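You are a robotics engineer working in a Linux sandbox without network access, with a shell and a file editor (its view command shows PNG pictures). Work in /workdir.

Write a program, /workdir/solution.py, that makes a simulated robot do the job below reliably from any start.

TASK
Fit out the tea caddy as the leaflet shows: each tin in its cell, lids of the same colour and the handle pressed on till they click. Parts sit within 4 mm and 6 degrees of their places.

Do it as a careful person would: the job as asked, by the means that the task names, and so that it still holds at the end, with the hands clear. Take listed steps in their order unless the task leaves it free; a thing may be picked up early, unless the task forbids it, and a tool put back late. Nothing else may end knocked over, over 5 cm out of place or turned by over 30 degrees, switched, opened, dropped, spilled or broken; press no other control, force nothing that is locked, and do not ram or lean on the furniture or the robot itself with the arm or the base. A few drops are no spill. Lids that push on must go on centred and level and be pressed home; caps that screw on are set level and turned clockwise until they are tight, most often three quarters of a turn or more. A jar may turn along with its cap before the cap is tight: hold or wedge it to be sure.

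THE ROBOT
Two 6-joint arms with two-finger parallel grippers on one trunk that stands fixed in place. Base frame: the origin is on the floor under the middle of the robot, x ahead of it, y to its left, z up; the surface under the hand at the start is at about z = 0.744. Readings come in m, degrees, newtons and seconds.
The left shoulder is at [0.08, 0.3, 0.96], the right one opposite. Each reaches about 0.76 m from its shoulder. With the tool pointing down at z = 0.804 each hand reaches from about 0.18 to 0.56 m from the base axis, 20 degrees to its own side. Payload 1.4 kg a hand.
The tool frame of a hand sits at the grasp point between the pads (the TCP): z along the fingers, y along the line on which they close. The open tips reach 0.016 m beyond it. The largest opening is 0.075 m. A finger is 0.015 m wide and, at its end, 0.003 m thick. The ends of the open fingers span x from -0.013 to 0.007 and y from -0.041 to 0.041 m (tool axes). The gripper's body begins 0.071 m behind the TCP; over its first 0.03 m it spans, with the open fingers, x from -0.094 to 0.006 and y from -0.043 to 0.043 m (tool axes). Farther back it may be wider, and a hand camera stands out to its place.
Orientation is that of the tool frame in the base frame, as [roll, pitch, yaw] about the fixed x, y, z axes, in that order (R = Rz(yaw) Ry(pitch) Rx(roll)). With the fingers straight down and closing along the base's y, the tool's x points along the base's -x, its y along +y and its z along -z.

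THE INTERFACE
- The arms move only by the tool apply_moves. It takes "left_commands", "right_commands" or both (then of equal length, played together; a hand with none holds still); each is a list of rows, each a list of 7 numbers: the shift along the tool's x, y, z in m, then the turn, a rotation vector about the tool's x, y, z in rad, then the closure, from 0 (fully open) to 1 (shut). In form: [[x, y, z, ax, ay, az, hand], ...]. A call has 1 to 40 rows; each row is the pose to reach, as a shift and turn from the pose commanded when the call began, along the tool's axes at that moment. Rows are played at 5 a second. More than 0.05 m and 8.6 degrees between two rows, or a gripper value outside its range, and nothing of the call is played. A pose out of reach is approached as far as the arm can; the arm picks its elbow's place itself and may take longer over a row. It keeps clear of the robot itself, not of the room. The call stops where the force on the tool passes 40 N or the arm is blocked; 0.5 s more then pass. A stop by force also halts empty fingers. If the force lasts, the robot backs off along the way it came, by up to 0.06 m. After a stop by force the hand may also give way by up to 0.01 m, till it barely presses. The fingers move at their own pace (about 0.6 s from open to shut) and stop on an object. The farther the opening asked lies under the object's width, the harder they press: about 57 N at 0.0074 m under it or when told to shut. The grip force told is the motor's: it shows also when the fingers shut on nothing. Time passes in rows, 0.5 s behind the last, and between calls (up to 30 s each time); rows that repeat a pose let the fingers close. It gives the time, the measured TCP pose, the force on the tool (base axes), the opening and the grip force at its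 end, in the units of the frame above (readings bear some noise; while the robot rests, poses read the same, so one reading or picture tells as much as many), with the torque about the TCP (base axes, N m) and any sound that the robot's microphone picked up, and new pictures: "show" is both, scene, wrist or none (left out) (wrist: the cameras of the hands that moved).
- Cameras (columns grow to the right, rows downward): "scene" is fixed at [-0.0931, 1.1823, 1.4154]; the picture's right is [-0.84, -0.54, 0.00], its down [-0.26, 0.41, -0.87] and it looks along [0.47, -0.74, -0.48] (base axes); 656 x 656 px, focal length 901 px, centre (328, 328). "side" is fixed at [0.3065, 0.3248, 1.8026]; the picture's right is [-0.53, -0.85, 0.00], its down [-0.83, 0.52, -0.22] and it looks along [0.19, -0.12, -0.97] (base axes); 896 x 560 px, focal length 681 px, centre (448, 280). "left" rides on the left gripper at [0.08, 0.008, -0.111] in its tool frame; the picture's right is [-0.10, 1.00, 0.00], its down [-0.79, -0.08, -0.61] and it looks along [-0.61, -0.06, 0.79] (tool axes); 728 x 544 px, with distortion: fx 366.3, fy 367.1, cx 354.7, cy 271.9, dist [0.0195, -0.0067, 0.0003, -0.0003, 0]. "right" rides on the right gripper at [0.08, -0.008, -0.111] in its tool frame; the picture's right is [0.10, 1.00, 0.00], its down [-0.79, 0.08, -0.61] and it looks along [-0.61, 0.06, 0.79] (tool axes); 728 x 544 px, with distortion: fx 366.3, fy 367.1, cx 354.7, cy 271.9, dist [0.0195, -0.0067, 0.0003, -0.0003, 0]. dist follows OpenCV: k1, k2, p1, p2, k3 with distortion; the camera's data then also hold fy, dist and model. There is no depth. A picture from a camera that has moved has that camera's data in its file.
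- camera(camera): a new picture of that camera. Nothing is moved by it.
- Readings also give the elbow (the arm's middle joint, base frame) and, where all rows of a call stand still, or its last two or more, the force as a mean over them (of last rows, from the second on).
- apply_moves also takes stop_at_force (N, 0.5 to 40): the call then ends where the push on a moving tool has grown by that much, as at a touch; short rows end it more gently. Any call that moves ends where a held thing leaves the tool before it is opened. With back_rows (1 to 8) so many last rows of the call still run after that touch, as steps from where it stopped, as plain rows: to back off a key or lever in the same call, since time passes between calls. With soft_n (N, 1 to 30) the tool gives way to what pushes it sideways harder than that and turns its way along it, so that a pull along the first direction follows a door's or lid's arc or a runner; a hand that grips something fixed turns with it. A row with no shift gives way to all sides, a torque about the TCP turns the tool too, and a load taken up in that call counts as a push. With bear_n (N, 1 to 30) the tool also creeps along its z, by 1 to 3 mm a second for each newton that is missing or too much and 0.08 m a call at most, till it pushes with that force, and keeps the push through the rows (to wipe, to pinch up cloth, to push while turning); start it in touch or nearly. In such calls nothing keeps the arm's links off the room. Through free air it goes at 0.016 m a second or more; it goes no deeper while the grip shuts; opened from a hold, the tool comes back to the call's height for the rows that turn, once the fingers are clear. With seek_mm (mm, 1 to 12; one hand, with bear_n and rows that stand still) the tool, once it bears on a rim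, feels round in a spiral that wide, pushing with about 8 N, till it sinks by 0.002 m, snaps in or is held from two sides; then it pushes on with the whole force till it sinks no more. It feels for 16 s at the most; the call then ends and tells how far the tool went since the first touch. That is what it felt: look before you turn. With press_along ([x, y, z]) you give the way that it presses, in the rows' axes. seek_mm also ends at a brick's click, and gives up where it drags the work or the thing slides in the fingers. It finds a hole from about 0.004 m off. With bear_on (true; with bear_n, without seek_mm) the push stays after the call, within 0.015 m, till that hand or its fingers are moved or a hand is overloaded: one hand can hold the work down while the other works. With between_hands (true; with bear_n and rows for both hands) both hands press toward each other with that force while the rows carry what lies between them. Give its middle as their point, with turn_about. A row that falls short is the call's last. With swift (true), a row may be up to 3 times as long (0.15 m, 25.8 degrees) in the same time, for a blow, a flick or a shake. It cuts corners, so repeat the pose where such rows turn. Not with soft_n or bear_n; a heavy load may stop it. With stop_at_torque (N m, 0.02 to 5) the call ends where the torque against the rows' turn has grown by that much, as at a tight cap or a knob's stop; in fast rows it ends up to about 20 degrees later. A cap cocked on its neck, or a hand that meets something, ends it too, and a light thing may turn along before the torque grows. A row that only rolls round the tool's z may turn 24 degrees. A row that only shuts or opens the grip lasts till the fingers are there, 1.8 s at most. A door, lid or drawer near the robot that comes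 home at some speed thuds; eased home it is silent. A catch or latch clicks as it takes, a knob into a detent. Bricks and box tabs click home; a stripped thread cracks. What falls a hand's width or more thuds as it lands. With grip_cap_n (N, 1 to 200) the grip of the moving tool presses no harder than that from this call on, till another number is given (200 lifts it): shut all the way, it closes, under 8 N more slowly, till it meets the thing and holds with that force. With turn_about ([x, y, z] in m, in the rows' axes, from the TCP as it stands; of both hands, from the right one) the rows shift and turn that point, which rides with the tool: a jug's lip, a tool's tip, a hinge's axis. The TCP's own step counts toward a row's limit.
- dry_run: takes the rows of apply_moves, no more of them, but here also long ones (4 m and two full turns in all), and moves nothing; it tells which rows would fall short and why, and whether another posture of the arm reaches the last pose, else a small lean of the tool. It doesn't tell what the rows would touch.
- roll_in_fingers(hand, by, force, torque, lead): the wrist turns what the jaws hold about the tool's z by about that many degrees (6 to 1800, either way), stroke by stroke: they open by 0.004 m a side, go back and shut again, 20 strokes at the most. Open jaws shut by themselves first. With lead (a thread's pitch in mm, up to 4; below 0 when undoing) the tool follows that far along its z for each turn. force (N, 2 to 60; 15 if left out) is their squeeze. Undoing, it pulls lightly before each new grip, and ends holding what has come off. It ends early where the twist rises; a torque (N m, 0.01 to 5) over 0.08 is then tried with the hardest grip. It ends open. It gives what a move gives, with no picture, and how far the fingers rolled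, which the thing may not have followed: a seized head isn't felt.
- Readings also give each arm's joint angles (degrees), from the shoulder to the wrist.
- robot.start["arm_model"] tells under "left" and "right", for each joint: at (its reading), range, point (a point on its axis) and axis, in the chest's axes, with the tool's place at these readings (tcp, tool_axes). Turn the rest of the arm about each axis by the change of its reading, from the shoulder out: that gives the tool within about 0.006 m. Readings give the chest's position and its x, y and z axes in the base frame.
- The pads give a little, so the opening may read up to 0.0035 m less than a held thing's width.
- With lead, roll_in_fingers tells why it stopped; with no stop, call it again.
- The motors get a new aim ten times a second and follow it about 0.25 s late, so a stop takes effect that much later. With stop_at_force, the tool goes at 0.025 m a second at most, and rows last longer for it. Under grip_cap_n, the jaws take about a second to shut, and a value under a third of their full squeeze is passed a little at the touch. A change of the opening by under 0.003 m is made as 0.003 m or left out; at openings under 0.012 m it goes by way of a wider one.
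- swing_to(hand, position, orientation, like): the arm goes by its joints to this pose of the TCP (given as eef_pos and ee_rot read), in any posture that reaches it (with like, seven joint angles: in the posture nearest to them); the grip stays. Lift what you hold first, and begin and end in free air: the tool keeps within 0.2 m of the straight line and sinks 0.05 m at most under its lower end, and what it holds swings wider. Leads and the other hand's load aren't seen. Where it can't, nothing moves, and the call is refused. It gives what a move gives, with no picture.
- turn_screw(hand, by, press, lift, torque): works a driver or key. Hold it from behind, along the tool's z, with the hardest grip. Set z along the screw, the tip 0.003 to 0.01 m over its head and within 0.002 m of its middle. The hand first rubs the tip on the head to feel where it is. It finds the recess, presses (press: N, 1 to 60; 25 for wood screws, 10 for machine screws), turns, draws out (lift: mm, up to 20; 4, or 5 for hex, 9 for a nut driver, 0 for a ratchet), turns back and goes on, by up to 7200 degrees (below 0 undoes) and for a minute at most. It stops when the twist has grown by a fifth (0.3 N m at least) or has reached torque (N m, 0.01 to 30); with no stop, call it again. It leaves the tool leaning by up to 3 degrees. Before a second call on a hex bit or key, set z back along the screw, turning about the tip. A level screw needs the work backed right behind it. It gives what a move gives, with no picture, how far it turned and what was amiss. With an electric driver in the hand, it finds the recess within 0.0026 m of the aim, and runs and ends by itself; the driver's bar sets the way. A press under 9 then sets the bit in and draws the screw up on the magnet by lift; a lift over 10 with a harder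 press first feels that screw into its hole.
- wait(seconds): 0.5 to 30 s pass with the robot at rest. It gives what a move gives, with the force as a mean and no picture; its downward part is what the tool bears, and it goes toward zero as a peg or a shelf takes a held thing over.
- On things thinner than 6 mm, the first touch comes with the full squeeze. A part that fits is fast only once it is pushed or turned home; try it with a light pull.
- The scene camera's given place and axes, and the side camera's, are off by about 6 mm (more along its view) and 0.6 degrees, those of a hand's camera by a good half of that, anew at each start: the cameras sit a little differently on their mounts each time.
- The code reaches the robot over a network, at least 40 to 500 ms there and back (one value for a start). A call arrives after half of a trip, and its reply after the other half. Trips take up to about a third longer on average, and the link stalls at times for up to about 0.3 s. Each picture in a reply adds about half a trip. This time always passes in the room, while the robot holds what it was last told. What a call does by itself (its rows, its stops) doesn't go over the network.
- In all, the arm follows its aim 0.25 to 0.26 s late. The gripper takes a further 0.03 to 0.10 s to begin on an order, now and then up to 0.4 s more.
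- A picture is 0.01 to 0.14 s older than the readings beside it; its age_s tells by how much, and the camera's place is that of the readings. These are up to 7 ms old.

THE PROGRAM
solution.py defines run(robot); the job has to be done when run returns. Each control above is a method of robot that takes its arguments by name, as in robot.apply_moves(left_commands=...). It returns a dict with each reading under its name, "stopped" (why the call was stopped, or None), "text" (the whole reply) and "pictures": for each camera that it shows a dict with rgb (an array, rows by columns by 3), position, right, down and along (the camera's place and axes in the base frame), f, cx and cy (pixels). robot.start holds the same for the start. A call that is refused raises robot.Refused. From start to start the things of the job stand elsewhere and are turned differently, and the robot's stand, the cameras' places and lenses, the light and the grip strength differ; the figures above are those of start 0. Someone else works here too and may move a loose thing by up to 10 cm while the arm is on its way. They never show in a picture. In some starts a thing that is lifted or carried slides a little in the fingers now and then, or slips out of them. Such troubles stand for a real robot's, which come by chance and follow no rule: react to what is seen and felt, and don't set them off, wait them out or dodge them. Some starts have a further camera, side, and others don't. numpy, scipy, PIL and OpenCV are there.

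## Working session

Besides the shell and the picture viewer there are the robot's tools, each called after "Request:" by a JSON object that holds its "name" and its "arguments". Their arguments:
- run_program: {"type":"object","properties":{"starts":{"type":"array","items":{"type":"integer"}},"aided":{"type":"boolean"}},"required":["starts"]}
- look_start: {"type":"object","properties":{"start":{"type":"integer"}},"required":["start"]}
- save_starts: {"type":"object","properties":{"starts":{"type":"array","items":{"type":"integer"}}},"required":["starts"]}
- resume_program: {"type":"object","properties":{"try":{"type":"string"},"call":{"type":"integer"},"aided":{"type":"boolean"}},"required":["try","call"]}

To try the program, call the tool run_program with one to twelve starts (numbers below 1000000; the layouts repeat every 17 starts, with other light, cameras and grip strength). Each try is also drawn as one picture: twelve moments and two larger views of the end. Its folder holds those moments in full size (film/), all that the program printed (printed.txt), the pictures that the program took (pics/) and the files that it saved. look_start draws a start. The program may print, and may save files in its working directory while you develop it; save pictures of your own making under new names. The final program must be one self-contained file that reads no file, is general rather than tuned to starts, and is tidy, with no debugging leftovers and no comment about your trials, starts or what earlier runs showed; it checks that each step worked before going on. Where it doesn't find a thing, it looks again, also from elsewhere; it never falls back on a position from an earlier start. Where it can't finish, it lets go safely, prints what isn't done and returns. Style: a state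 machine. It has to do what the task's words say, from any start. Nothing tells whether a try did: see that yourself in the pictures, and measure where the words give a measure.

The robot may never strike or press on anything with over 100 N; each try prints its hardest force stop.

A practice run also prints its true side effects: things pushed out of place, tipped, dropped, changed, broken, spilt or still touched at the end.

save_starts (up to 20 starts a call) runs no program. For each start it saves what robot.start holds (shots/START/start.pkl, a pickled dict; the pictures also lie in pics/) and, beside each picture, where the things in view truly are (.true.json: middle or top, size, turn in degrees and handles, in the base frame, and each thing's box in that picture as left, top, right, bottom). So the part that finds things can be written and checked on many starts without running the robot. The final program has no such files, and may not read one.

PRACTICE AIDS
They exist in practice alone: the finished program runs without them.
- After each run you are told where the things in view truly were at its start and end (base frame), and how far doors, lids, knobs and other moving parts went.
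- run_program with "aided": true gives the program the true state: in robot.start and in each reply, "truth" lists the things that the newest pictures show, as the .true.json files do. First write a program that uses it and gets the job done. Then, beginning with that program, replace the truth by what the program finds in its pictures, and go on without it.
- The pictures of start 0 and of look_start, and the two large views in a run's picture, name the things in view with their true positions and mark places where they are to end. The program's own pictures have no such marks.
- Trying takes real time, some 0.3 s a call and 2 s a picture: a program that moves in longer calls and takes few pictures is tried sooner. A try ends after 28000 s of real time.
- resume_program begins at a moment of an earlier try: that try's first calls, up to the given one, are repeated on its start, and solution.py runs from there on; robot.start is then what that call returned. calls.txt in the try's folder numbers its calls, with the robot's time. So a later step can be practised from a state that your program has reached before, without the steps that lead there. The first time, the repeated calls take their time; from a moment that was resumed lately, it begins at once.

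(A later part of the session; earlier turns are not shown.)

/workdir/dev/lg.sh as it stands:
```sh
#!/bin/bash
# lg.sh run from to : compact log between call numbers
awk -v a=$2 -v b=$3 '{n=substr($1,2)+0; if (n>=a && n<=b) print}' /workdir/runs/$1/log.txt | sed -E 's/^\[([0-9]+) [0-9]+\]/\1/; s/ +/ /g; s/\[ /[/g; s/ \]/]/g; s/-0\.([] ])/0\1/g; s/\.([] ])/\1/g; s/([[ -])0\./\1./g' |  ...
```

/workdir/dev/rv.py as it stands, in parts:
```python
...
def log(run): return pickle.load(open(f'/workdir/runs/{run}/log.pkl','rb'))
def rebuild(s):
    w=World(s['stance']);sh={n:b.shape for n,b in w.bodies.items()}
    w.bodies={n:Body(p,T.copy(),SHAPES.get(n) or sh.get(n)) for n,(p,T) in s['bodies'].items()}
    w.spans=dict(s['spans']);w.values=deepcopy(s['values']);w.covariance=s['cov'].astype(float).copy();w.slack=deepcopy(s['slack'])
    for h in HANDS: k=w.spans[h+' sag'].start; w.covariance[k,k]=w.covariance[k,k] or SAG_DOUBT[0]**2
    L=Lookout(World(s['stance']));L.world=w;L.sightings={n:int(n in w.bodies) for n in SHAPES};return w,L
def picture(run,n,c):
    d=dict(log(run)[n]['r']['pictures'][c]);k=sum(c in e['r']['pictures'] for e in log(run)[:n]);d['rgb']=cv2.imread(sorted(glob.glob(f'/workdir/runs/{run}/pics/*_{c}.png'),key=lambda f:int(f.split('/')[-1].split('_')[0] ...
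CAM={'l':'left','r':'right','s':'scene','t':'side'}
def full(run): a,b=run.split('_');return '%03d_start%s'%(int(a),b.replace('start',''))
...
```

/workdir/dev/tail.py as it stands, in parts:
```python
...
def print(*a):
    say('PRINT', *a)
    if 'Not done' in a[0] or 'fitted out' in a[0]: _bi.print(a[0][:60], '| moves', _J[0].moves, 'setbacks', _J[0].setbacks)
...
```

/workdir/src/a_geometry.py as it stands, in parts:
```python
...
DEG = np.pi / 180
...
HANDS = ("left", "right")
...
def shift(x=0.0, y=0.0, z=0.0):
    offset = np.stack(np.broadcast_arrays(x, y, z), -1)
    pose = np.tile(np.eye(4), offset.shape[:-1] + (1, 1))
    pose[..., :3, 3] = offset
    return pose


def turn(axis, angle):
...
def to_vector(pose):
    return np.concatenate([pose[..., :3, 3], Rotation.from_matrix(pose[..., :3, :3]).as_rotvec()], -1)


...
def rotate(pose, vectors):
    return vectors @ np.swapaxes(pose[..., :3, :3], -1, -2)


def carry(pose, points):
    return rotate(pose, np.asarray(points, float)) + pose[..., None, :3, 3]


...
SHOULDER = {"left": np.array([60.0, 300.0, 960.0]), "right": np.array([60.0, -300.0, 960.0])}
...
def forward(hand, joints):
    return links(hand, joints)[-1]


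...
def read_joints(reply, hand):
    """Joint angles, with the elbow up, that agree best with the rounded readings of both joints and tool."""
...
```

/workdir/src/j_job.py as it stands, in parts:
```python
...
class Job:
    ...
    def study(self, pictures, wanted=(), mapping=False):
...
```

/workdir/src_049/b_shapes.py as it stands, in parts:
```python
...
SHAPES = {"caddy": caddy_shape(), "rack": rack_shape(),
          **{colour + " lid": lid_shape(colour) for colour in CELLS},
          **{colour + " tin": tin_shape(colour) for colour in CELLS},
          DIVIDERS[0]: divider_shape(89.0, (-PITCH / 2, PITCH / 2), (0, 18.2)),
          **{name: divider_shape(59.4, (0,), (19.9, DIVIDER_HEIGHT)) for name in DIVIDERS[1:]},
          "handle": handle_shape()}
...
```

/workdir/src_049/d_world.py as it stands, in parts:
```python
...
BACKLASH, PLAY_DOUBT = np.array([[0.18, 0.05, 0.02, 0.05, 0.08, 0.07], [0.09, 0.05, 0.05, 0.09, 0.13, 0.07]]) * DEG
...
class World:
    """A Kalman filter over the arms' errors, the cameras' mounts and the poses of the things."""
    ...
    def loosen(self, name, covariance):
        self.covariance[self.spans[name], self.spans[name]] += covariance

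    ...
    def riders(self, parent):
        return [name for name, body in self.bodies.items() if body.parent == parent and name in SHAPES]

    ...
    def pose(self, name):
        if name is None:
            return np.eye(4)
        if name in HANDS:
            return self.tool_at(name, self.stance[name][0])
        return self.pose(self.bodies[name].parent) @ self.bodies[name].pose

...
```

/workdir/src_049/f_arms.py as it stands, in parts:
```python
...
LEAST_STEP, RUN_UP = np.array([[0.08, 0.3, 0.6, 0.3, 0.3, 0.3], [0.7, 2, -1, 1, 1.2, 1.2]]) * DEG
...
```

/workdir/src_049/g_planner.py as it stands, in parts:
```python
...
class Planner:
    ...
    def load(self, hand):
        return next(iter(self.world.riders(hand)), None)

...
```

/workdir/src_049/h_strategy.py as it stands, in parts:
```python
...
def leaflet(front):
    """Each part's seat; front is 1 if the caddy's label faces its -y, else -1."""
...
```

```bash
cd /workdir; dev/lg.sh 050_start1013 36 178 110 | grep -v settle | grep -E "dip|look|push|[A-Z]{4}" | awk '/dip/{print prev; getline; print; next}{prev=$0}' | sed 's/look lr//; s/lean/L/' | cut -c1-100
```

```text
59  ca loD 9 [-1.1 1.9 44 -1.1 1.5 42.8] L [.4 .3]
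61  ca loD 9 [-2.2 3.5 38.5 -2.2 3.2 36.1] L [.8 -.2]
82  ca loD 9 [-1.2 1.1 44.5 -1.2 .1 45.5] L [-.3 0]
84  ca loD 9 [-2.7 3.4 37.1 -2.7 2.4 36.1] L [.3 -.6]
117  ca loD 9 [-2.9 2.8 42.4 -2.9 2.7 41.4] L [.3 -.5]
119  ca loD 9 [-4.2 4.5 37.3 -4.2 4.4 34.8] L [.8 -.9]
142  ca loD 9 [-.8 .8 42.6 -.8 .7 42.2] L [.1 .1]
144  ca loD 9 [-1.8 2.5 37.7 -1.8 2.3 35.8] L [.6 -.4]
165  ca loD 10 [.9 -.2 42.9 .9 -.2 42.6] L [.1 .5]
167  ca loD 9 [.4 .7 38 .4 .5 37.3] L [.2 .2]
```

```bash
cd /workdir; cat dev/pecks.py | head -40; cat dev/tr.py | head -30
```

```text
"""misfit after each peck; in the frame of the seat, with y flipped so that + is away from the robot"""
import pickle,numpy as np,glob,re,sys
np.set_printoptions(precision=1,suppress=True,linewidth=250)
for d in sorted(glob.glob('/workdir/runs/0[2-9][0-9]_*')):
    if int(d[14:17])<int(sys.argv[1]): continue
    try: T=open(d+'/log.txt').read().split('\n')
    except Exception: continue
    out=[];on=False
    for i,l in enumerate(T):
        if '== MOVE' in l:
            on=sys.argv[2] in l and '-> caddy' in l
            if on: head=re.sub(r'cost \S+ |from.*to |-> caddy ','',l.split('MOVE ')[1].split(sys.argv[2])[1])
        if on and '  dip' in l and 'look' in T[i+1]:
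            v=[float(x) for x in re.findall(r'-?\d+\.\d*',T[i+1])]
            if len(v)==8: out.append('%.1f,%.1f/%.1f%s'%((v[0]+v[3])/2,v[1],v[4],'*' if max(v[2],v[5])<17.5 else '~' if min(v[2],v[5])<17.5 else ''))
    if out and len(out)>=int(sys.argv[3]): print(d[14:].replace('start',''),head,' '.join(out).replace('0.','.'))
"""tr.py run n ... : trace the absorbs of a logged look"""
import sys; sys.path.insert(0,'/workdir/dev')
from rv import *
np.set_printoptions(precision=1)
run=full(sys.argv[1]);Lg=log(run)
for n in map(int,sys.argv[2:]):
    e=next(e for e in Lg[n:] if 'world' in e);w,L=rebuild(e['world']);J=Job.__new__(Job);J.world,J.lookout,J.lenses=w,L,{}
    hs=sorted([h for h in HANDS if h in e['r']['pictures']],key=lambda h:len(w.riders(h)));pics=[picture(run,e['n'],h) for h in hs];out=[]
    m0,a0=World.match,World.absorb
    def match(s,p,name,slack=0):
        m=m0(s,p,name,slack)
        if s is w and m.score: out.append(' %s:%s%s %.0f/%.0f'%(p.camera[0],''.join(x[:2] for x in name.split()),'+'*bool(np.any(slack)),100*m.score,m.surprise))
        return m
    def absorb(s,p,name,m,*k):
        if s is w: out.append('*')
        a0(s,p,name,m,*k)
    World.match,World.absorb=match,absorb;J.study(pics);World.match,World.absorb=m0,a0
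    print(e['n'],[(w.stance[h][0]/DEG).round() for h in hs],''.join(out),'| play',[w.values[h+' play']/DEG for h in hs])
```

```bash
cd /workdir; dev/lg.sh 050_start1013 36 120 110 | sed 's/look lr//; s/lean/L/'; cd dev; cat > t.py <<'E'
from rv import *
np.set_printoptions(precision=2)
L=log('050_start1013');h='right'
for n in range(88,112):
    e=L[n];q=read_joints(e['r'],h)
    print(n,e['by'][:6],q/DEG,(e['cmd'][h]-q)/DEG, e['fric'][h][:4]/DEG+e['bias'][h][:4]/DEG*np.sign(RUN_UP[:4]))
E
python t.py
```

```text
36  ca loD 9 [-8 7 47.1 -8 5.5 45.7] L [.5 -.3]
36 ENTER
37 settle 1 3 [-2.2 2.4 -.5 .1 .3 .4]
40 settle 3 .30 [-2.2 .2 -5.6 .1 .3 -.1]
41  ca loD 9 [-2.6 2.4 42.2 -2.6 2.2 41.2] L [.3 .1]
46 settle 5 .30 [-2.8 -.2 -6.3 .1 .4 0]
47  ca loD 9 [-1.2 1.7 43.7 -1.2 1.6 42.9] L [.2 .3]
50 settle 3 .30 [-1.9 -.5 -4.2 .2 .3 .1]
51  ca loD 9 [-.8 1.4 42.4 -.8 1.1 41.6] L [.3 .3]
58 settle 7 .30 [-2.2 -.6 -5.9 .2 .3 .1]
59  ca loD 9 [-1.1 1.9 44 -1.1 1.5 42.8] L [.4 .3]
60 dip [-2.6 3.7 37 -2.6 3.3 34.3] L [.9 -.3]
61  ca loD 9 [-2.2 3.5 38.5 -2.2 3.2 36.1] L [.8 -.2]
62 go [-2.4 -.3 -1.1 0 .2 0] [-.6 1.8 45.8 -.6 1.6 43.9] L [.6 .1]
65 settle 3 .30 [-1.6 -.3 -3.3 .2 .1 .2]
66  ca loD 9 [-2.8 3.2 41.3 -2.9 2.6 38.6] L [.9 -.3]
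69 settle 3 .30 [-2 -.1 -4.3 .2 .3 .2]
70  ca loD 9 [-.9 1.1 42 -.9 .4 40.7] L [.4 .4]
71 settle 1 .30 [-2.5 -.1 -5.5 .3 .4 .2]
72  ca loD 9 [.9 -.9 43.7 .9 -1.6 43.2] L [.2 .8]
81 settle 9 .30 [-4.1 -.6 -7.4 -.2 .5 .2]
82  ca loD 9 [-1.2 1.1 44.5 -1.2 .1 45.5] L [-.3 0]
83 dip [-3.1 3.5 35.6 -3.1 2.5 34.7] L [.3 -.8]
84  ca loD 9 [-2.7 3.4 37.1 -2.7 2.4 36.1] L [.3 -.6]
85 go [-2.8 -.3 -.6 0 .3 0] [-.8 1.3 43.7 -.8 .3 43.6] L [0 -.2]
93 settle 8 .30 [-2.1 0 -3.9 -.1 .3 0]
94  ca loD 9 [-2.4 2.7 40 -2.4 2.9 39.7] L [.1 -.3]
98 settle 4 .30 [-1.7 -.2 -4.8 -.1 .2 -.1]
99  ca loD 9 [-1.8 2.4 42.3 -1.8 2.6 42.1] L [.1 -.3]
107 settle 8 .30 [-1.1 -.4 -3.8 -.1 0 -.1]
108  ca loD 9 [-1.9 3.4 41.2 -1.9 3.8 40.3] L [.3 -.6]
116 settle 8 .30 [-1.5 -.4 -4.7 -.1 .2 -.1]
117  ca loD 9 [-2.9 2.8 42.4 -2.9 2.7 41.4] L [.3 -.5]
118 dip [-4.3 4.6 35.7 -4.3 4.6 33.2] L [.8 -1.1]
119  ca loD 9 [-4.2 4.5 37.3 -4.2 4.4 34.8] L [.8 -.9]
120 go [1.2 -.1 3.6 0 -.1 0] [-4.6 5.2 41.6 -4.6 5.2 38.8] L [.9 -1.1]
88 settle [ 34.2   58.9  -37.13  42.87 -25.17 -47.33] [ 0.4   1.21 -1.08  0.79  0.06 -0.02] [ 0.03 -0.65 -0.32 -0.56]
89 settle [ 34.11  59.1  -37.9   43.6  -25.22 -47.36] [ 0.47  0.98 -0.35  0.17  0.13  0.07] [ 0.04 -0.73 -0.45 -0.66]
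90 settle [ 34.06  58.66 -37.01  42.91 -25.19 -47.37] [ 0.07  1.31 -1.03  0.8   0.04  0.04] [ 0.04 -0.69 -0.34 -0.55]
91 settle [ 34.02  58.62 -37.54  43.34 -25.19 -47.39] [ 0.05  1.35 -0.55  0.52  0.08  0.05] [ 0.04 -0.65 -0.41 -0.55]
92 settle [ 34.03  58.72 -37.2   43.6  -25.22 -47.39] [ 0.02  1.28 -0.81  0.27  0.11  0.05] [ 0.04 -0.64 -0.38 -0.63]
93 settle [ 34.07  58.64 -36.93  42.95 -25.16 -47.35] [-0.03  1.36 -1.09  0.85  0.01 -0.  ] [ 0.04 -0.61 -0.28 -0.51]
94 look [ 34.01  58.5  -36.88  43.04 -25.18 -47.37] [ 0.08 -0.32  0.08 -0.34  0.09  0.06] [ 0.04 -0.61 -0.28 -0.51]
95 settle [ 34.13  58.06 -36.92  42.2  -25.2  -47.33] [ 0.48  2.1  -1.78  1.32  0.09 -0.01] [ 0.06 -0.18  0.15 -0.08]
96 settle [ 34.05  58.87 -37.42  43.41 -25.19 -47.41] [ 0.12  1.67 -1.68  0.74  0.06  0.12] [ 0.06 -0.21  0.32 -0.19]
97 settle [ 33.94  59.7  -39.41  44.1  -25.2  -47.42] [0.14 0.75 0.24 0.1  0.09 0.05] [ 0.06 -0.38  0.14 -0.37]
98 settle [ 33.93  58.77 -37.73  43.68 -25.19 -47.42] [ 0.04  1.47 -1.07  0.42  0.06  0.04] [ 0.06 -0.4   0.09 -0.45]
99 look [ 33.93  58.64 -37.7   43.71 -25.19 -47.41] [ 0.03 -0.22 -0.08 -0.26  0.07  0.03] [ 0.06 -0.4   0.09 -0.45]
100 settle [ 34.13  59.37 -38.77  43.13 -25.19 -47.38] [ 0.5   1.05 -0.4   0.51  0.08  0.01] [ 0.08 -0.73 -0.34 -0.54]
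101 settle [ 34.12  58.87 -38.12  43.21 -25.17 -47.37] [ 0.05  1.16 -0.48  0.51  0.06  0.02] [ 0.08 -0.73 -0.47 -0.56]
102 settle [ 34.03  58.24 -37.2   42.69 -25.2  -47.35] [ 0.13  1.76 -1.21  1.04  0.1   0.02] [ 0.08 -0.56 -0.3  -0.4 ]
103 settle [ 33.99  58.4  -36.91  42.92 -25.22 -47.41] [ 0.08  1.74 -1.61  1.08  0.09  0.09] [ 0.08 -0.44 -0.13 -0.29]
104 settle [ 33.95  58.51 -36.61  42.79 -25.18 -47.41] [ 0.08  1.74 -2.06  1.34  0.03  0.04] [ 0.08 -0.36  0.04 -0.13]
105 settle [ 33.99  58.47 -37.72  43.1  -25.2  -47.4 ] [ 0.    1.84 -1.12  1.21  0.1   0.03] [ 0.08 -0.28  0.03 -0.06]
106 settle [ 33.95  58.69 -37.41  43.69 -25.2  -47.39] [ 0.09  1.72 -1.39  0.75  0.08  0.03] [ 0.08 -0.25  0.1  -0.14]
107 settle [ 33.95  59.25 -38.52  44.39 -25.2  -47.42] [ 0.04  1.18 -0.34  0.04  0.07  0.07] [ 0.08 -0.38 -0.07 -0.31]
108 look [ 33.96  59.15 -38.48  44.4  -25.19 -47.41] [ 0.03 -0.24 -0.01 -0.16  0.07  0.02] [ 0.08 -0.38 -0.07 -0.31]
109 settle [ 34.09  58.47 -37.19  42.73 -25.18 -47.39] [-0.08  2.06 -2.06  1.21  0.06  0.02] [ 0.08 -0.    0.36 -0.  ]
110 settle [ 34.12  59.32 -38.18  44.01 -25.22 -47.4 ] [ 0.46  1.53 -1.32  0.64  0.12  0.05] [ 0.07 -0.16  0.29 -0.18]
111 settle [ 34.05  59.61 -39.09  44.6  -25.19 -47.42] [ 0.11  1.05 -0.3   0.05  0.04  0.06] [ 0.07 -0.33  0.12 -0.36]
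```

```bash
cd /workdir/dev; export OMP_NUM_THREADS=1; python tr.py 50_1013 36 41 47 59 94 99 108 117 | cut -c1-330; sed -n 1,150p ../src/d_world.py
```

```text
36 [array([-37.,   6.,  12.,  55., -25., -68.]), array([ 34.,  56., -33.,  42., -24., -46.])]  l:legr 93/0* l:ca 84/1* l:ra 55/5 l:puli 80/0* l:grti 80/5* l:reti 81/0* l:yeti 83/2* l:orti 82/0* l:puti 86/1* r:rigr 83/0* r:ca 79/96 r:ca+ 81/5* r:reli 86/9* r:puli 68/3* r:reti 77/3* r:blti 47/8 r:orti 38/0 r:puti 85/22* l:lodi 62/
41 [array([-37.,   6.,  12.,  55., -25., -68.]), array([ 35.,  58., -36.,  43., -24., -47.])]  l:legr 93/0* l:ca 87/43 l:ca+ 87/1* l:ra 73/11 l:puli 80/0* l:grti 81/3* l:reti 81/0* l:yeti 82/1* l:orti 82/0* l:puti 86/1* r:rigr 92/0* r:ca 49/68 r:ca+ 83/12* r:reli 88/4* r:puli 67/5* r:reti 75/5* r:blti 47/10 r:orti 31/0 r:puti 85
47 [array([-37.,   6.,  12.,  55., -25., -68.]), array([ 35.,  58., -37.,  43., -24., -47.])]  l:legr 93/0* l:ca 87/41 l:ca+ 87/1* l:ra 71/10 l:puli 80/0* l:grti 81/2* l:reti 81/0* l:yeti 82/1* l:orti 82/0* l:puti 86/2* r:rigr 88/0* r:ca 83/123 r:ca+ 83/10* r:reli 89/4* r:puli 67/5* r:reti 77/5* r:blti 51/15 r:orti 41/0 r:puti 8
59 [array([-37.,   6.,  12.,  55., -25., -68.]), array([ 34.,  58., -38.,  43., -24., -47.])]  l:legr 93/0* l:ca 87/55 l:ca+ 87/1* l:ra 71/11 l:puli 80/0* l:grti 80/1* l:reti 81/0* l:yeti 82/1* l:orti 82/0* l:puti 85/2* r:rigr 88/0* r:ca 82/102 r:ca+ 83/9* r:reli 87/2* r:puli 68/4* r:reti 79/4* r:blti 51/11 r:orti 39/0 r:puti 85
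94 [array([-37.,   6.,  12.,  55., -25., -68.]), array([ 34.,  59., -37.,  43., -25., -47.])]  l:legr 93/0* l:ca 87/35 l:ca+ 87/0* l:ra 72/10 l:puli 81/0* l:grti 81/1* l:reti 81/0* l:yeti 82/0* l:orti 82/0* l:puti 85/1* r:rigr 83/0* r:ca 83/81 r:ca+ 83/20* r:reli 89/4* r:puli 71/3* r:reti 76/2* r:blti 55/11 r:orti 38/0 r:puti 83
99 [array([-37.,   6.,  12.,  55., -25., -68.]), array([ 34.,  59., -38.,  44., -25., -47.])]  l:legr 93/0* l:ca 88/37 l:ca+ 89/0* l:ra 70/11 l:puli 80/0* l:grti 82/1* l:reti 81/0* l:yeti 83/0* l:orti 82/0* l:puti 86/1* r:rigr 85/0* r:ca 83/89 r:ca+ 83/14* r:reli 87/3* r:puli 73/3* r:reti 77/2* r:blti 52/12 r:orti 40/0 r:puti 82
108 [array([-37.,   6.,  12.,  55., -25., -68.]), array([ 34.,  59., -38.,  44., -25., -47.])]  l:legr 93/0* l:ca 87/42 l:ca+ 87/0* l:ra 72/10 l:puli 81/0* l:grti 81/1* l:reti 81/0* l:yeti 83/0* l:orti 83/0* l:puti 85/1* r:rigr 83/0* r:ca 83/97 r:ca+ 84/14* r:reli 87/3* r:puli 70/4* r:reti 78/2* r:yeti 38/0 r:blti 50/13 r:orti 3
117 [array([-37.,   6.,  12.,  55., -25., -68.]), array([ 34.,  59., -38.,  44., -25., -47.])]  l:legr 92/0* l:ca 87/49 l:ca+ 88/0* l:ra 73/11 l:puli 80/0* l:grti 81/1* l:reti 81/0* l:yeti 83/0* l:orti 83/0* l:puti 85/1* r:rigr 86/0* r:ca 83/99 r:ca+ 83/19* r:reli 86/2* r:puli 71/4* r:reti 78/3* r:blti 51/12 r:orti 36/0 r:puti 8


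# ---------------------------------------------------------------- what is where

def spread(x=0.0, y=0.0, z=0.0, roll=0.0, pitch=0.0, yaw=0.0):
    """The covariance for standard deviations in millimetres and degrees."""
    return np.diag(np.array([x, y, z, roll * DEG, pitch * DEG, yaw * DEG]) ** 2)


def level(pose, covariance):
    """A covariance that is given in level axes, in those of a body with this pose."""
    axes = adjoint(inv(pose) @ shift(*pose[:3, 3]))
    return axes @ covariance @ axes.T


JOINT_OFFSET, OFFSET_DOUBT = np.array([[0, 0.26, 0, 0, 0, 0], [0.5, 0.35, 0.3, 2.5, 2, 2]]) * DEG
JOINT_SAG, SAG_DOUBT = np.array([[0, 0.35, -0.1, 2.26, 0, 0], [0.6, 0.25, 0.2, 0.45, 0, 0]]) * DEG
BACKLASH, PLAY_DOUBT = np.array([[0.18, 0.05, 0.02, 0.05, 0.08, 0.07], [0.09, 0.05, 0.05, 0.09, 0.13, 0.07]]) * DEG
BASE_PITCH, BASE_DOUBT = -0.66 * DEG, spread(3, 3, 2.5, 0.25, 0.35)
BASE_PER_WRIST_OFFSET = 245.0
MODEL_ERROR = spread(0.12, 0.12, 0.12, 0.08, 0.08, 0.08)


@dataclass
class Body:
    parent: str
    pose: np.ndarray
    shape: Shape


@dataclass
class Match:
    """A shape fitted to a picture: its pose before the camera and how firmly the picture tells that."""
    score: float = 0.0
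    share: float = 0.0
    extent: float = 0.0
    surprise: float = 0.0
    pose: np.ndarray = None
    information: np.ndarray = None
    pull: np.ndarray = None


class World:
    """A Kalman filter over the arms' errors, the cameras' mounts and the poses of the things."""

    def __init__(self, stance):
        self.bodies, self.spans, self.values, self.covariance = {}, {}, {}, np.zeros((0, 0))
        self.stance = dict(stance)
        self.slack = {hand: np.zeros(6) for hand in HANDS}
        for hand in HANDS:
            for name, value, doubt in (("offset", JOINT_OFFSET, OFFSET_DOUBT), ("sag", JOINT_SAG, SAG_DOUBT),
                                       ("play", np.zeros(6), PLAY_DOUBT)):
                self.values[f"{hand} {name}"] = value.copy()
                self.forget(f"{hand} {name}", np.diag(doubt ** 2))
            self.put(hand + " base", None, shift(*SHOULDER[hand]) @ turn("y", BASE_PITCH), BASE_DOUBT)
            self.put(hand + " gripper", hand, np.eye(4), spread(), gripper_shape(stance[hand][1]))
            coupling = np.eye(len(self.covariance))
            coupling[self.spans[hand + " base"].start, self.spans[hand + " offset"].start + 3] = BASE_PER_WRIST_OFFSET
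            self.covariance = coupling @ self.covariance @ coupling.T

    def copy(self):
        return deepcopy(self, {id(body.shape): body.shape for body in self.bodies.values()})

    def forget(self, name, covariance):
        if name not in self.spans:
            self.spans[name] = slice(len(self.covariance), len(self.covariance) + 6)
            self.covariance = np.pad(self.covariance, (0, 6))
        span = self.spans[name]
        self.covariance[span] = self.covariance[:, span] = 0
        self.covariance[span, span] = covariance

    def loosen(self, name, covariance):
        self.covariance[self.spans[name], self.spans[name]] += covariance

    def put(self, name, parent, pose, covariance, shape=None):
        known = self.bodies.get(name)
        self.bodies[name] = Body(parent, pose, shape or (known and known.shape))
        self.forget(name, covariance)

    def attach(self, name, parent):
        """Lets a body ride with another one from now on."""
        pose, slopes = self.relation(parent, name)
        change = np.eye(len(self.covariance))
        change[self.spans[name]] = slopes
        self.covariance = change @ self.covariance @ change.T
        self.bodies[name].parent, self.bodies[name].pose = parent, pose

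    def riders(self, parent):
        return [name for name, body in self.bodies.items() if body.parent == parent and name in SHAPES]

    def take_stance(self, stance):
        """Follows the arms to their joint angles and openings; a joint's play is drawn anew as it turns."""
        for hand, (joints, opening) in stance.items():
            span = self.spans[hand + " play"]
            change = joints - self.stance[hand][0]
            stretch = self.levers(hand, np.array([joints, self.stance[hand][0]]))[:, 0]
            kept = np.exp(-np.abs(change) / (2 * DEG) - SWING * np.ptp(stretch))
            self.slack[hand] = np.clip(self.slack[hand] - change, -BACKLASH, BACKLASH)
            self.values[hand + " play"] *= kept
            self.covariance[span] *= kept[:, None]
            self.covariance[:, span] *= kept
            self.loosen(hand + " play", np.diag((PLAY_DOUBT * (1 + 2 * SWING * stretch[0])) ** 2 * (1 - kept ** 2)))
            if opening != self.stance[hand][1]:
                self.bodies[hand + " gripper"].shape = gripper_shape(opening)
        self.stance = dict(stance)

    @staticmethod
    def levers(hand, joints):
        """What each joint's error grows with: the hand's leverage or, for the first, the stretch of the arm."""
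        swing, *poses, tool = links(hand, joints)
        weight = (tool @ shift(-44, 0, -100))[..., :2, 3]
        return np.stack([np.maximum(-joints[..., 2] / DEG - 35, 0) / 30,
                         *(((weight - pose[..., :2, 3]) * swing[..., :2, 0]).sum(-1) / 400 for pose in poses)], -1)

    def joint_error(self, hand, joints):
        """What the true joint angles have beyond their readings."""
        offset, play, sag = (self.values[f"{hand} {name}"] for name in ("offset", "play", "sag"))
        return offset + play + self.slack[hand] + sag * self.levers(hand, joints)

    def base_error(self, hand):
        return self.bodies[hand + " base"].pose @ shift(*-SHOULDER[hand])

    def tool_at(self, hand, joints):
        """Where the tool truly is at these readings."""
        return self.base_error(hand) @ forward(hand, joints + self.joint_error(hand, joints))

    def joints_for(self, hand, tool):
        """The readings at which the tool truly has this pose."""
        true = inverse(hand, inv(self.base_error(hand)) @ tool)
        return true - self.joint_error(hand, true - self.joint_error(hand, true))

    def locate(self, name):
        """A body's pose, and its motion in its own axes for a change of each unknown."""
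        slopes = np.zeros((6, len(self.covariance)))
        if name is None:
            return np.eye(4), slopes
        if name in HANDS:
            joints = self.stance[name][0]
            true = joints + self.joint_error(name, joints)
            slopes[:, self.spans[name + " offset"]] = slopes[:, self.spans[name + " play"]] = arm = jacobian(name, true)
            slopes[:, self.spans[name + " sag"]] = arm * self.levers(name, joints)
            slopes[:, self.spans[name + " base"]] = adjoint(inv(forward(name, true)) @ shift(*SHOULDER[name]))
            return self.tool_at(name, joints), slopes
        body = self.bodies[name]
        parent, slopes = self.locate(body.parent)
        slopes = adjoint(inv(body.pose)) @ slopes
        slopes[:, self.spans[name]] += np.eye(6)
        return parent @ body.pose, slopes

    def pose(self, name):
```

```bash
cd /workdir/dev; export OMP_NUM_THREADS=1; sed -n 150,280p ../src/d_world.py; cat > t2.py <<'E'
import sys
from rv import *
np.set_printoptions(precision=1)
run=full(sys.argv[1]);Lg=log(run)
for n in map(int,sys.argv[2:]):
    e=next(e for e in Lg[n:] if 'world' in e);w,L=rebuild(e['world']);J=Job.__new__(Job);J.world,J.lookout,J.lenses=w,L,{}
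    hs=sorted([h for h in HANDS if h in e['r']['pictures']],key=lambda h:len(w.riders(h)));pics=[picture(run,e['n'],h) for h in hs];out=[]
    held=w.riders(hs[-1])[0];a0=World.absorb
    mis=lambda:(inv(w.pose('caddy')@leaflet(1)[held].pose)@w.pose(held))[:3,3]
    def absorb(s,p,name,m,*k):
        b=mis();c=w.pose('caddy')[:2,3];a0(s,p,name,m,*k)
        if s is w and norm(mis()-b)>.25: out.append('%s:%s %s'%(p.camera[0],''.join(x[:2] for x in name.split()),mis()))
    out.append(str(mis()));World.absorb=absorb;J.study(pics);World.absorb=a0
    print(e['n'],' '.join(out))
E
python t2.py 50_1013 36 41 94 99 108
```

```text
    def pose(self, name):
        if name is None:
            return np.eye(4)
        if name in HANDS:
            return self.tool_at(name, self.stance[name][0])
        return self.pose(self.bodies[name].parent) @ self.bodies[name].pose

    def relation(self, frame, name):
        (origin, origin_slopes), (pose, slopes) = self.locate(frame), self.locate(name)
        relative = inv(origin) @ pose
        return relative, slopes - adjoint(inv(relative)) @ origin_slopes

    def doubt(self, frame, name):
        slopes = self.relation(frame, name)[1]
        return slopes @ self.covariance @ slopes.T

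    def clearance(self, points, names, limit):
        """The distance, up to a limit, from each point to the nearest of these bodies."""
        gaps, limit = np.zeros(points.shape[:-1]) + limit, np.reshape(limit, (-1, 1))
        for name in names:
            shape, pose = self.bodies[name].shape, self.pose(name)
            corners = carry(pose, box(*zip(shape.low, shape.high)))
            near = ((points > corners.min(0) - limit) & (points < corners.max(0) + limit)).all(-1)
            if near.any():
                gaps[near] = np.minimum(gaps[near], shape.distance(carry(inv(pose), points[near])))
        return gaps

    def in_sight(self, picture, points, ignoring=None):
        """Which points lie in the picture with no body or arm before them."""
        camera = self.pose(picture.camera)
        eye, seen = camera[:3, 3], picture.shows(carry(inv(camera), points))
        sight, distance = unit(points - eye), norm(points - eye, axis=1, keepdims=True)
        for hand in HANDS:
            if self.bodies[picture.camera].parent != hand:
                centres, radii = spheres(hand, self.stance[hand][0], ARM_SPHERES)
                nearest = eye + np.clip(sight @ (centres - eye).T, 0, distance)[..., None] * sight[:, None]
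                seen &= (norm(nearest - centres, axis=2) > radii).all(1)
        for name, body in self.bodies.items():
            if body.shape and name != ignoring and seen.any():
                pose = self.pose(name)
                middle = carry(pose, [body.shape.middle])[0] - eye
                near = seen & (middle @ middle - (sight @ middle) ** 2 < (body.shape.radius + 2) ** 2)
                if near.any():
                    local = carry(inv(pose), np.vstack([eye, points[near]]))
                    seen[near] = ~body.shape.hides(local[1:], local[0], 1.0 if "gripper" in name else 0.3)
        return seen

    def visible_edges(self, picture, name, motion):
        """The edges in sight if the body had moved so, and their share of those that face the camera."""
        shape, pose = self.bodies[name].shape, self.pose(name) @ to_pose(motion)
        eye = (inv(pose) @ self.pose(picture.camera))[:3, 3]
        edges = shape.edges(eye)
        edges = edges[~shape.hides(edges[:, :3], eye, -0.3)]
        seen = self.in_sight(picture, carry(pose, edges[:, :3]), name)
        return edges[seen], seen.sum() / max(len(seen), 1)

    def match(self, picture, name, slack=0):
        """Fits a body to a picture within what is known of its pose, widened by the slack."""
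        pose = self.relation(picture.camera, name)[0]
        covariance = self.doubt(picture.camera, name) + MODEL_ERROR + slack
        edges, share = self.visible_edges(picture, name, np.zeros(6))
        if len(edges) < 12:
            return Match(share=share)
        matches = [self.refine(picture, name, pose, covariance, motion)
                   for motion in likely_motions(picture, pose, covariance, edges)]
        return max(matches, key=lambda match: match.score - 0.002 * match.surprise)

    def refine(self, picture, name, pose, covariance, motion):
        edges, share = self.visible_edges(picture, name, motion)
        if len(edges) < 12:
            return Match(share=share)
        prior, nudges = inv(covariance), np.vstack([np.zeros(6), np.diag([1e-2] * 3 + [1e-4] * 3)])
        for reach in (5, 3, 2, 1.5):
            pixels, normals, scale = picture.trace(pose @ to_pose(motion), edges)
            distance, contrast = picture.nearest_edges(pixels, normals, reach)
            length = np.minimum(scale * EDGE_SPACING / 5, 1)
            moved = picture.project(carry(pose @ to_pose(motion) @ to_pose(nudges), edges[:, :3]))
            slopes = ((moved[1:] - moved[0]) * normals).sum(-1).T / np.diag(nudges[1:])
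            misfit = distance
            for _ in range(4):
                weights = length * np.clip((contrast - 5) / 25, 0, 1) / (1 + (2 * misfit / reach) ** 2) ** 2 / 0.6 ** 2
                information = slopes.T @ (slopes * weights[:, None])
                step = solve(information + prior, slopes.T @ (weights * distance) - prior @ motion)
                misfit = distance - slopes @ step
            motion = to_vector(to_pose(motion) @ to_pose(step))
        support = picture.support((pixels + distance[:, None] * normals)[None], normals[None], 0)[0]
        agreement = np.minimum(2.5 * support, 1) / (1 + misfit ** 4)
        score = (agreement * length).sum() / (length.sum() + 2)
        return Match(score, share, length.sum(), motion @ prior @ motion, pose @ to_pose(motion), information,
                     slopes.T @ (weights * misfit))

    def absorb(self, picture, name, match, blur=0):
        """Takes in a match, but not what it tells of motions within the blur."""
        total = np.zeros(len(self.covariance))
        for _ in range(3):
            pose, slopes = self.relation(picture.camera, name)
            motion = to_vector(inv(pose) @ match.pose)
            shared = self.covariance @ slopes.T
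            gain = shared @ inv(np.eye(6) + match.information @ (slopes @ shared + MODEL_ERROR + blur))
            change = gain @ (match.information @ (motion + slopes @ total) + match.pull) - total
            total += change
            for key, value in self.values.items():
                value += change[self.spans[key]]
            for key, body in self.bodies.items():
                body.pose = body.pose @ to_pose(change[self.spans[key]])
            if norm(motion[:3]) < 2:
                break
        self.covariance -= gain @ match.information @ shared.T
        self.covariance = (self.covariance + self.covariance.T) / 2


def likely_motions(picture, pose, covariance, edges):
    """A coarse-to-fine search for the motions that bring a body's edges onto the picture's."""
    edges = edges[::1 + len(edges) // 130]
    root, prior = np.linalg.cholesky(covariance), inv(covariance)
    pixels = picture.project(carry(pose @ to_pose(np.vstack([np.zeros(6), root.T])), edges[:, :3]))
    blur = np.sqrt(np.median(((pixels[1:] - pixels[0]) ** 2).sum((0, 2))))
    best, width = np.zeros((1, 6)), 1.3
    if blur < 1.5:
        return best
    top = int(np.clip(np.log2(blur / 1.5), 0, 3))
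    for level in (top, *range(top, -1, -1)):
        motions = np.vstack([best, np.resize(best, (300, 6)) + width * RANDOM.normal(size=(300, 6)) @ root.T])
        pixels, normals, _ = picture.trace(pose @ to_pose(motions), edges)
        scores = picture.support(pixels, normals, level).mean(1) - 0.002 * (motions @ prior * motions).sum(1)
        kept = []
        while len(kept) < 8 and np.isfinite(scores.max()):
            kept.append(scores.argmax())
            scores[np.abs(pixels[:, ::8] - pixels[kept[-1], ::8]).mean((1, 2)) < 0.7 * 2 ** level] = -np.inf
        best, width = motions[kept], min(0.6, 1.5 * 2 ** level / blur)
    return np.vstack([best[:2], np.zeros(6)])
36 [ 2.4 -1.2 49.6] r:ca [ 5.1 -6.4 49.4] l:lodi [ 8.  -6.2 46.4]
41 [-0.8  1.6 43.5] l:ca [-0.7  2.9 43.5] l:puli [-0.3  2.8 43.5] l:grti [-1.   3.7 43.5] r:ca [ 2.6 -2.4 42. ] l:lodi [ 2.6 -2.2 41.7]
94 [-0.9  0.5 41.9] l:ca [-0.3  2.  41.9] l:puli [ 0.   1.8 41.9] l:grti [-0.6  2.5 41.9] r:ca [ 2.4 -2.9 40. ]
99 [-0.9  0.3 43. ] l:ca [-0.3  1.9 43. ] l:puli [-0.1  1.8 43. ] l:grti [-0.6  2.4 43. ] r:ca [ 2.2 -2.6 42.3] l:lodi [ 1.8 -2.5 42.2]
108 [-0.8 -0.4 41.8] l:ca [-0.3  1.3 41.8] l:puli [ 0.   1.2 41.8] l:grti [-0.6  1.8 41.8] r:ca [ 2.2 -3.7 41. ]
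```

```bash
cd /workdir/dev; export OMP_NUM_THREADS=1; cat > t.py <<'E'
import sys
from rv import *
np.set_printoptions(precision=2)
run='050_start1013';Lg=log(run)
for n in (8,10,25,28,36,47,99,177,200,329,560,580,660,700):
    e=next(e for e in Lg[n:] if 'world' in e);w,L=rebuild(e['world']);J=Job.__new__(Job);J.world,J.lookout,J.lenses=w,L,{}
    hs=sorted([h for h in HANDS if h in e['r']['pictures']],key=lambda h:len(w.riders(h)));J.study([picture(run,e['n'],h) for h in hs])
    sd=np.sqrt(np.diag(w.covariance))
    print(e['n'],''.join(h[0] for h in hs),'offR',w.values['right offset']/DEG,'sd',sd[w.spans['right offset']][:4]/DEG,'plR',w.values['right play'][:5]/DEG,'plL',w.values['left play'][:5]/DEG)
E
python t.py | sed -E 's/ +/ /g; s/0\././g'; cat replay.py
```

```text
8 lr offR [-.13 .32 .11 5.2 .44 -1.21] sd [.21 .17 .26 .27] plR [-.06 .03 .03 .03 .02] plL [-.02 .02 .02 .05 .01]
12 r offR [-.08 .48 .28 4.85 .39 -1.15] sd [.21 .16 .26 .26] plR [ .18 -.22 .44 .62 .14] plL [-. . . .03 . ]
26 lr offR [-.09 .44 .24 4.93 .42 -1.12] sd [.21 .14 .22 .22] plR [-.04 .02 .01 .1 .25] plL [-. .02 -. -.07 -.02]
29 r offR [-.12 .46 .16 5.02 .39 -1.07] sd [.2 .14 .18 .13] plR [-.17 -.08 -.08 -.07 .13] plL [ . .02 -. -.07 -.02]
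36 lr offR [-.06 .54 .06 5.04 .37 -1.06] sd [.2 .14 .18 .13] plR [-.02 -.26 .41 .49 .01] plL [.03 .01 .02 .01 .04]
47 lr offR [-.01 .66 -.13 5.09 .34 -1.03] sd [.2 .13 .17 .13] plR [-.09 -.26 .45 .7 .01] plL [ .08 -.03 .08 -.05 .11]
99 lr offR [ .17 .94 -.58 5.19 .28 -.92] sd [.2 .13 .17 .13] plR [-.18 -.19 .35 .7 .09] plL [ .07 . .08 -.11 .09]
178 lr offR [ .35 1.16 -.92 5.28 .25 -.83] sd [.2 .12 .17 .12] plR [-.28 .01 .31 .53 .08] plL [ .05 .02 .11 -.16 .06]
202 lr offR [ .39 1.2 -1.28 5.5 .19 -.83] sd [.2 .12 .16 .11] plR [-.34 .03 -.25 -.09 .15] plL [ .08 .13 -.13 .06 .01]
330 lr offR [ .07 1.41 -1.91 6.07 .19 -1.26] sd [.19 .11 .14 .09] plR [-.06 .08 . .04 .22] plL [ .08 -. -.06 -.04 -.09]
561 r offR [ .04 1.34 -1.78 5.96 .13 -1.23] sd [.18 .1 .13 .08] plR [.09 . .16 .23 .13] plL [ . . -. -. -.]
582 r offR [ .02 1.32 -1.84 5.94 .15 -1.26] sd [.18 .09 .13 .08] plR [-.12 .09 .11 .1 .01] plL [ .11 .01 -. -.06 -.02]
661 r offR [ .04 1.4 -1.77 5.97 .14 -1.25] sd [.18 .09 .13 .08] plR [ .06 -.02 -.06 -.1 -.05] plL [-. . . . -.01]
701 lr offR [ .08 1.39 -1.88 6.06 .16 -1.18] sd [.18 .09 .13 .07] plR [.02 .03 .07 .37 .32] plL [-.06 -.04 .08 .13 .16]
"""replay.py run:n0:count ... | all RUN count : redo the looks, compare the held thing's place in the caddy with the truth"""
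import sys; sys.path.insert(0,'/workdir/dev')
from rv import *
import re
np.set_printoptions(precision=1)
def true_in_caddy(e,w,name):
    T=e['r'].get('truth') or [];c=[t for t in T if t['name']=='tea caddy']
    mid=carry(w.pose(name),[SHAPES[name].middle])[0]
    T=[t for t in T if name.split()[-1] in t['name'] and norm(np.array(t['centre'])*1e3-mid)<22]
    if not c or not T: return np.full(4,np.nan)
    d=(np.array(T[0]['centre'])-c[0]['centre'])*1e3;yaw=c[0]['yaw']*DEG
    if np.cos(yaw-heading(w.pose('caddy')))<0: yaw+=np.pi
    t=rotate(turn('z',-yaw),d)+(0,0,22);R=w.relation('caddy',name)[0]
    return np.r_[carry(R,[SHAPES[name].middle])[0]-t,lean(R)/DEG-T[0]['tilt']]
def replay(run,n0,count,verbose=False):
    Lg=log(run);n0=next(e['n'] for e in Lg[n0:] if 'world' in e and any(p in HANDS and k in SHAPES for k,(p,_) in e['world']['bodies'].items()))
    w,L=rebuild(Lg[n0]['world']);hand=next(h for h in HANDS if w.riders(h));name=w.riders(hand)[0];out=[];sc=[]
    J=Job.__new__(Job);J.world,J.lookout,J.lenses,J.move=w,L,{},Move(name,hand,None,None,None,None,0)
    for e in Lg[n0:]:
        if e['parents'].get(name)!=hand or len(out)>=count: break
        w.take_stance({h:(read_joints(e['r'],h),round(e['r'][h+'_width']*1e3,1)) for h in HANDS})
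        if 'world' in e:
            w.slack=deepcopy(e['world']['slack']);touch=Lg[e['n']-1]['by'] in('dip','go','g')
            J.allow_slip(.3,2.5 if touch else .4)
            if touch: J.allow_nudge('caddy',.7)
            pics=[picture(run,e['n'],c) for c in (OTHER[hand],hand) if c in e['r']['pictures']]
            if verbose: ms=[w.match(p,name) for p in pics]
            J.study(pics);out.append(true_in_caddy(e,w,name));m=w.match(pics[0],name);sc.append(m.score)
            if verbose: print(e['n'],out[-1],['%.2f/%.2f/%.0f'%(m.score,m.share,m.surprise) for m in ms+[m]],flush=True)
    out=np.array(out);return '%s@%d %s n%d'%(run[9:],n0,name[:3],len(out)),out,min(sc)
def job(a):
    run,n0,c=a.split(':');return replay(full(run),int(n0),int(c),sys.argv[1]!='all')
if __name__=='__main__':
    from multiprocessing import Pool
    import warnings;warnings.simplefilter('ignore')
    args=sys.argv[1:]
    if args[0]=='all':
        args=['%s_%s:%s:%s'%(args[1],r.split('start')[1],m[1],args[2]) for r in sorted(glob.glob('/workdir/runs/%03d_*'%int(args[1]))) for m in re.finditer(r'\[(\d+) \d+\] == MOVE [a-z ]*divider[^=]*?LIFT',open(r+'/log.txt').read())]
    E=[]
    for t,o,s in Pool(2 if sys.argv[1]=='all' else 1).imap(job,args):
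        E.append(o)
        if np.nanmax(np.abs(o))>1.8 or s<.55: print(t,'max',np.nanmax(np.abs(o),0),'mean',np.nanmean(o,0),'score %.2f'%s,flush=True)
    print(len(E),'rms',np.sqrt(np.nanmean(np.vstack(E)**2,0)).round(2).tolist())
```

```bash
cd /workdir/dev; export OMP_NUM_THREADS=1; cat > offs.py <<'E'
from rv import *
np.set_printoptions(precision=1)
R=[]
for f in sorted(glob.glob('/workdir/runs/0*/log.pkl')):
    run=f.split('/')[-2]
    if not glob.glob('/workdir/runs/%s/map.pkl'%run): continue
    Lg=pickle.load(open(f,'rb'));E=[e for e in Lg if 'world' in e]
    if len(E)<60: continue
    s=E[-1]['world'];tr=[t for e in Lg[-30:] for t in e['r'].get('truth') or [] if t['name']=='tea caddy']
    g=(Lg[-1]['poses']['caddy'][:3,3]+(0,0,22)-np.array(tr[-1]['centre'])*1e3) if tr else np.zeros(3)*np.nan
    for h in HANDS:
        b=to_vector(shift(*-SHOULDER[h])@s['bodies'][h+' base'][1]);k=sum(h in e['r']['pictures'] and len(e['r']['pictures'])==1 for e in E)
        R.append((run.replace('start','')+h[0],k,np.r_[s['values'][h+' offset']/DEG,s['values'][h+' sag'][1:4]/DEG,b[:3]-g,b[3:5]/DEG]))
R.sort(key=lambda r:r[2][3])
for r in R[:7]+R[-7:]: print(r[0],r[1],r[2])
X=np.array([r[2] for r in R]);np.set_printoptions(precision=2);print(len(X));print(np.nanmean(X,0));print(np.nanstd(X,0));print(np.corrcoef(X[np.isfinite(X).all(1)].T)[3:6])
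E
python offs.py | sed -E 's/ +/ /g'
```

```text
015_9r 21 [ -0.5 0.2 -0. -5.1 0.5 1.4 0.7 0. 2.4 -24.9 99.1 3.2 0.1 -0.9]
043_162r 7 [ 0.1 -0.4 0.7 -5. 0.5 1.2 1. -0.1 1.2 -18. -1.2 4.6 0. -0.9]
015_33l 15 [ -0. 0.1 -0.2 -3.8 -0.5 -1.2 0.5 -0.1 2.4 -19.1 -1. 3.7 0.2 -0.5]
043_152l 51 [ -0.2 0.2 -0.1 -3.6 -0.6 -1.3 0.5 -0.4 1.3 -16.8 0.2 4.7 0.1 -0.4]
050_1019l 41 [ 0.1 -0.1 -0.2 -3.5 -0.5 -1.3 0.5 -0.4 1.7 -18.2 -1.4 2.5 0.2 -0.4]
043_169l 47 [ 0.1 -0.2 -0.3 -3.4 -0.5 -1.4 0.6 -0.2 1.8 -17.5 -0.8 2. 0.1 -0.4]
048_165r 21 [ -0.9 -0.7 0.5 -2.8 -2.5 -0.1 0.7 -0.1 1.2 -11. -1.5 2.2 -0.1 -0.4]
048_100r 68 [ 0. 0.4 0.1 3.4 -0.2 -0.2 0.5 0. 2.6 15.2 -1.9 -1.6 -0. -1. ]
048_236r 65 [ 0. 0.5 0.1 3.4 -0.2 -0.3 0.4 0.1 2.7 14.5 -2.4 -2.3 0. -1. ]
048_304r 63 [-0.2 0.4 -0.1 3.4 -0.3 -0.3 0.4 0.4 2.5 14.2 -0.5 -2.3 -0. -1. ]
047_49r 68 [ 0.1 0.5 0. 3.5 -0.3 -0.2 0.4 0.1 2.6 14.5 -1.9 -2.5 -0.1 -0.9]
038_154l 37 [ 0.7 -0.1 0. 3.5 2.4 -1.8 0.6 0.2 2.1 15. 5. -1.2 -0.5 -0.7]
050_1013r 18 [ 0.1 1.4 -1.9 6.1 0.2 -1.2 -0.5 0.4 5.1 17.5 -1.6 -5.1 -0.2 -0.1]
043_163r 25 [ 0.4 0.5 -1.1 6.2 0.3 -1.1 0.2 0.1 3.5 22.2 -1.3 -6.6 -0. -0.6]
70
[ 0.1 0.25 0.16 0.13 0.35 -0.63 0.51 -0.13 2.13 1.67 2.98 0.61 -0.02 -0.9 ]
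[ 0.39 0.33 0.4 2.31 1.5 1.7 0.18 0.17 0.59 10.38 16.55 2. 0.14 0.3 ]
[[ 0.21 0.41 -0.32 1. 0.1 -0.05 -0.5 0.6 0.56 0.85 -0.19 -0.9 -0.22 -0.11]
 [ 0.91 0.3 0.12 0.1 1. 0.25 0.03 -0.11 -0.09 0.01 0.12 -0.09 0.54 -0.43]
 [ 0.23 0.07 0.16 -0.05 0.25 1. 0.2 -0.19 -0.09 -0.09 0.19 0.16 0.26 -0.17]]
```

```bash
cd /workdir/dev; export OMP_NUM_THREADS=1; cat > tiperr.py <<'E'
"""posterior tool pose against the reading, in the truth's frame"""
import sys
from rv import *
def truth_frame(e,w):
    A,B=[],[]
    for t in e['r'].get('truth') or []:
        n={'tea caddy':'caddy'}.get(t['name']) or (t['name'].split()[0]+(' lid' if 'lid' in t['name'] else ' tin'))
        if n in w.bodies and n in SHAPES and w.bodies[n].parent not in HANDS and n in e['seen']:
            a=carry(w.pose(n),[SHAPES[n].middle])[0];b=np.array(t['centre'])*1e3
            if norm(a-b)<25: A.append(a);B.append(b)
    return (np.mean(B,0)-np.mean(A,0),len(A)) if A else (None,0)
def one(a):
    run,n,h=a;e=log(run)[n];w,L=rebuild(e['world']);J=Job.__new__(Job);J.world,J.lookout,J.lenses=w,L,{}
    w.loosen(h+' play',np.diag((8*PLAY_DOUBT)**2))
    e['seen']=J.study([picture(run,n,h)]);g,k=truth_frame(e,w)
    if k<3: return None
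    return n,w.stance[h][0],shift(*g)@w.pose(h),k,w.slack[h]
if __name__=='__main__':
    from multiprocessing import Pool
    for arg in sys.argv[1:]:
        run,h=full(arg[:-1]),CAM[arg[-1]];jobs=[];seen=[]
        for e in log(run):
            if 'world' in e and h in e['r']['pictures'] and e['n']>=8:
                q=e['world']['stance'][h][0]
                if all(np.abs(q-s).max()>4*DEG for s in seen): seen.append(q);jobs.append((run,e['n'],h))
        with Pool(2) as p: R=[r for r in p.map(one,jobs) if r]
        pickle.dump(R,open('/tmp/tip_%s.pkl'%arg,'wb'));np.set_printoptions(precision=1)
        if len(sys.argv)==2:
          for n,q,T,k,_ in R:
            F=forward(h,q);Z=turn('z',-q[0])
            print(n,k,(q/DEG).round().astype(int),'pitch %.0f'%(q[1:4].sum()/DEG),'d',rotate(Z,(T-F)[:3,3]),'rot',rotate(Z,to_vector(T@inv(F))[3:])/DEG)
E
python tiperr.py 50_1013r | sed -E 's/ +/ /g'
```

```text
8 5 [-35 2 5 78 -10 -18] pitch 86 d [-6.3 11.7 -0.5] rot [0.2 5.5 1.1]
12 5 [ 43 62 -43 48 -11 -29] pitch 67 d [-14.7 -14.5 -10.4] rot [-1.5 6.7 0.7]
26 4 [ 41 53 -24 42 -15 -42] pitch 71 d [ -8. -14.9 -8.7] rot [-1.3 5.8 0.8]
29 4 [ 8 30 12 25 -27 -67] pitch 67 d [-0.7 -3.4 -8.6] rot [-0.9 5.1 0.5]
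36 6 [ 34 56 -33 42 -24 -46] pitch 64 d [-10.2 -12.1 -12.1] rot [-1.2 5.9 0.5]
47 5 [ 35 58 -37 43 -24 -47] pitch 64 d [-10.3 -14.1 -12.6] rot [-1.1 6. 0.9]
171 5 [ 34 60 -33 38 -26 -48] pitch 65 d [-10.6 -13.2 -12.3] rot [-1.1 5.9 1. ]
178 6 [ 34 58 -40 47 -26 -49] pitch 66 d [-11.8 -13.5 -13.1] rot [-1. 5.9 0.8]
182 4 [ 5 24 20 27 -28 -70] pitch 71 d [ 0.9 -1.5 -7.6] rot [-0.7 5.2 1. ]
184 4 [ 5 21 24 25 -28 -69] pitch 71 d [ 0.1 -2.7 -8. ] rot [-0.6 5.1 0.8]
193 5 [ 46 55 -32 41 21 45] pitch 64 d [-11.2 -16.7 -11.3] rot [-1.1 6.3 1.1]
272 5 [ 46 54 -28 37 21 46] pitch 62 d [-10.2 -15.8 -11.2] rot [-1.1 6.3 1.4]
278 4 [ 46 55 -24 32 21 46] pitch 63 d [-10.7 -17.6 -11.4] rot [-1.1 6.3 1.4]
291 4 [ 15 18 27 29 -12 -60] pitch 74 d [-1.2 -5.8 -5.3] rot [-0.6 5.4 1.2]
298 3 [ 37 54 -33 51 10 40] pitch 73 d [-12.2 -13.3 -6.7] rot [-0.8 6.1 1.1]
321 3 [ 38 55 -29 47 9 40] pitch 73 d [-11.2 -13.4 -6.6] rot [-0.8 6.1 1.2]
323 3 [ 37 55 -25 42 8 40] pitch 72 d [-10. -13.5 -7. ] rot [-0.9 6. 1.3]
360 6 [-20 -7 18 79 0 0] pitch 90 d [-0.9 6.8 2.9] rot [0.1 5.1 1.4]
561 6 [ 31 55 -37 48 -5 -15] pitch 66 d [-11.3 -12. -10.2] rot [-0.8 6.3 0.9]
589 6 [ 46 37 6 -10 6 7] pitch 34 d [ -3. -19.8 -20.8] rot [-1.5 6.2 0.8]
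661 4 [ 4 35 -7 43 -32 -70] pitch 71 d [ 0.2 -2.2 -8.8] rot [-0.6 5. 0.9]
669 4 [ 33 49 -34 48 -28 -48] pitch 63 d [ -8. -10.9 -12.5] rot [-1.4 5.9 0.9]
695 3 [ 33 50 -31 43 -28 -48] pitch 63 d [ -7.5 -11.9 -14.3] rot [-0.4 6.4 0.2]
701 5 [ 33 50 -39 51 -28 -49] pitch 63 d [ -9.5 -10.1 -13. ] rot [-1.3 5.9 0.9]
```

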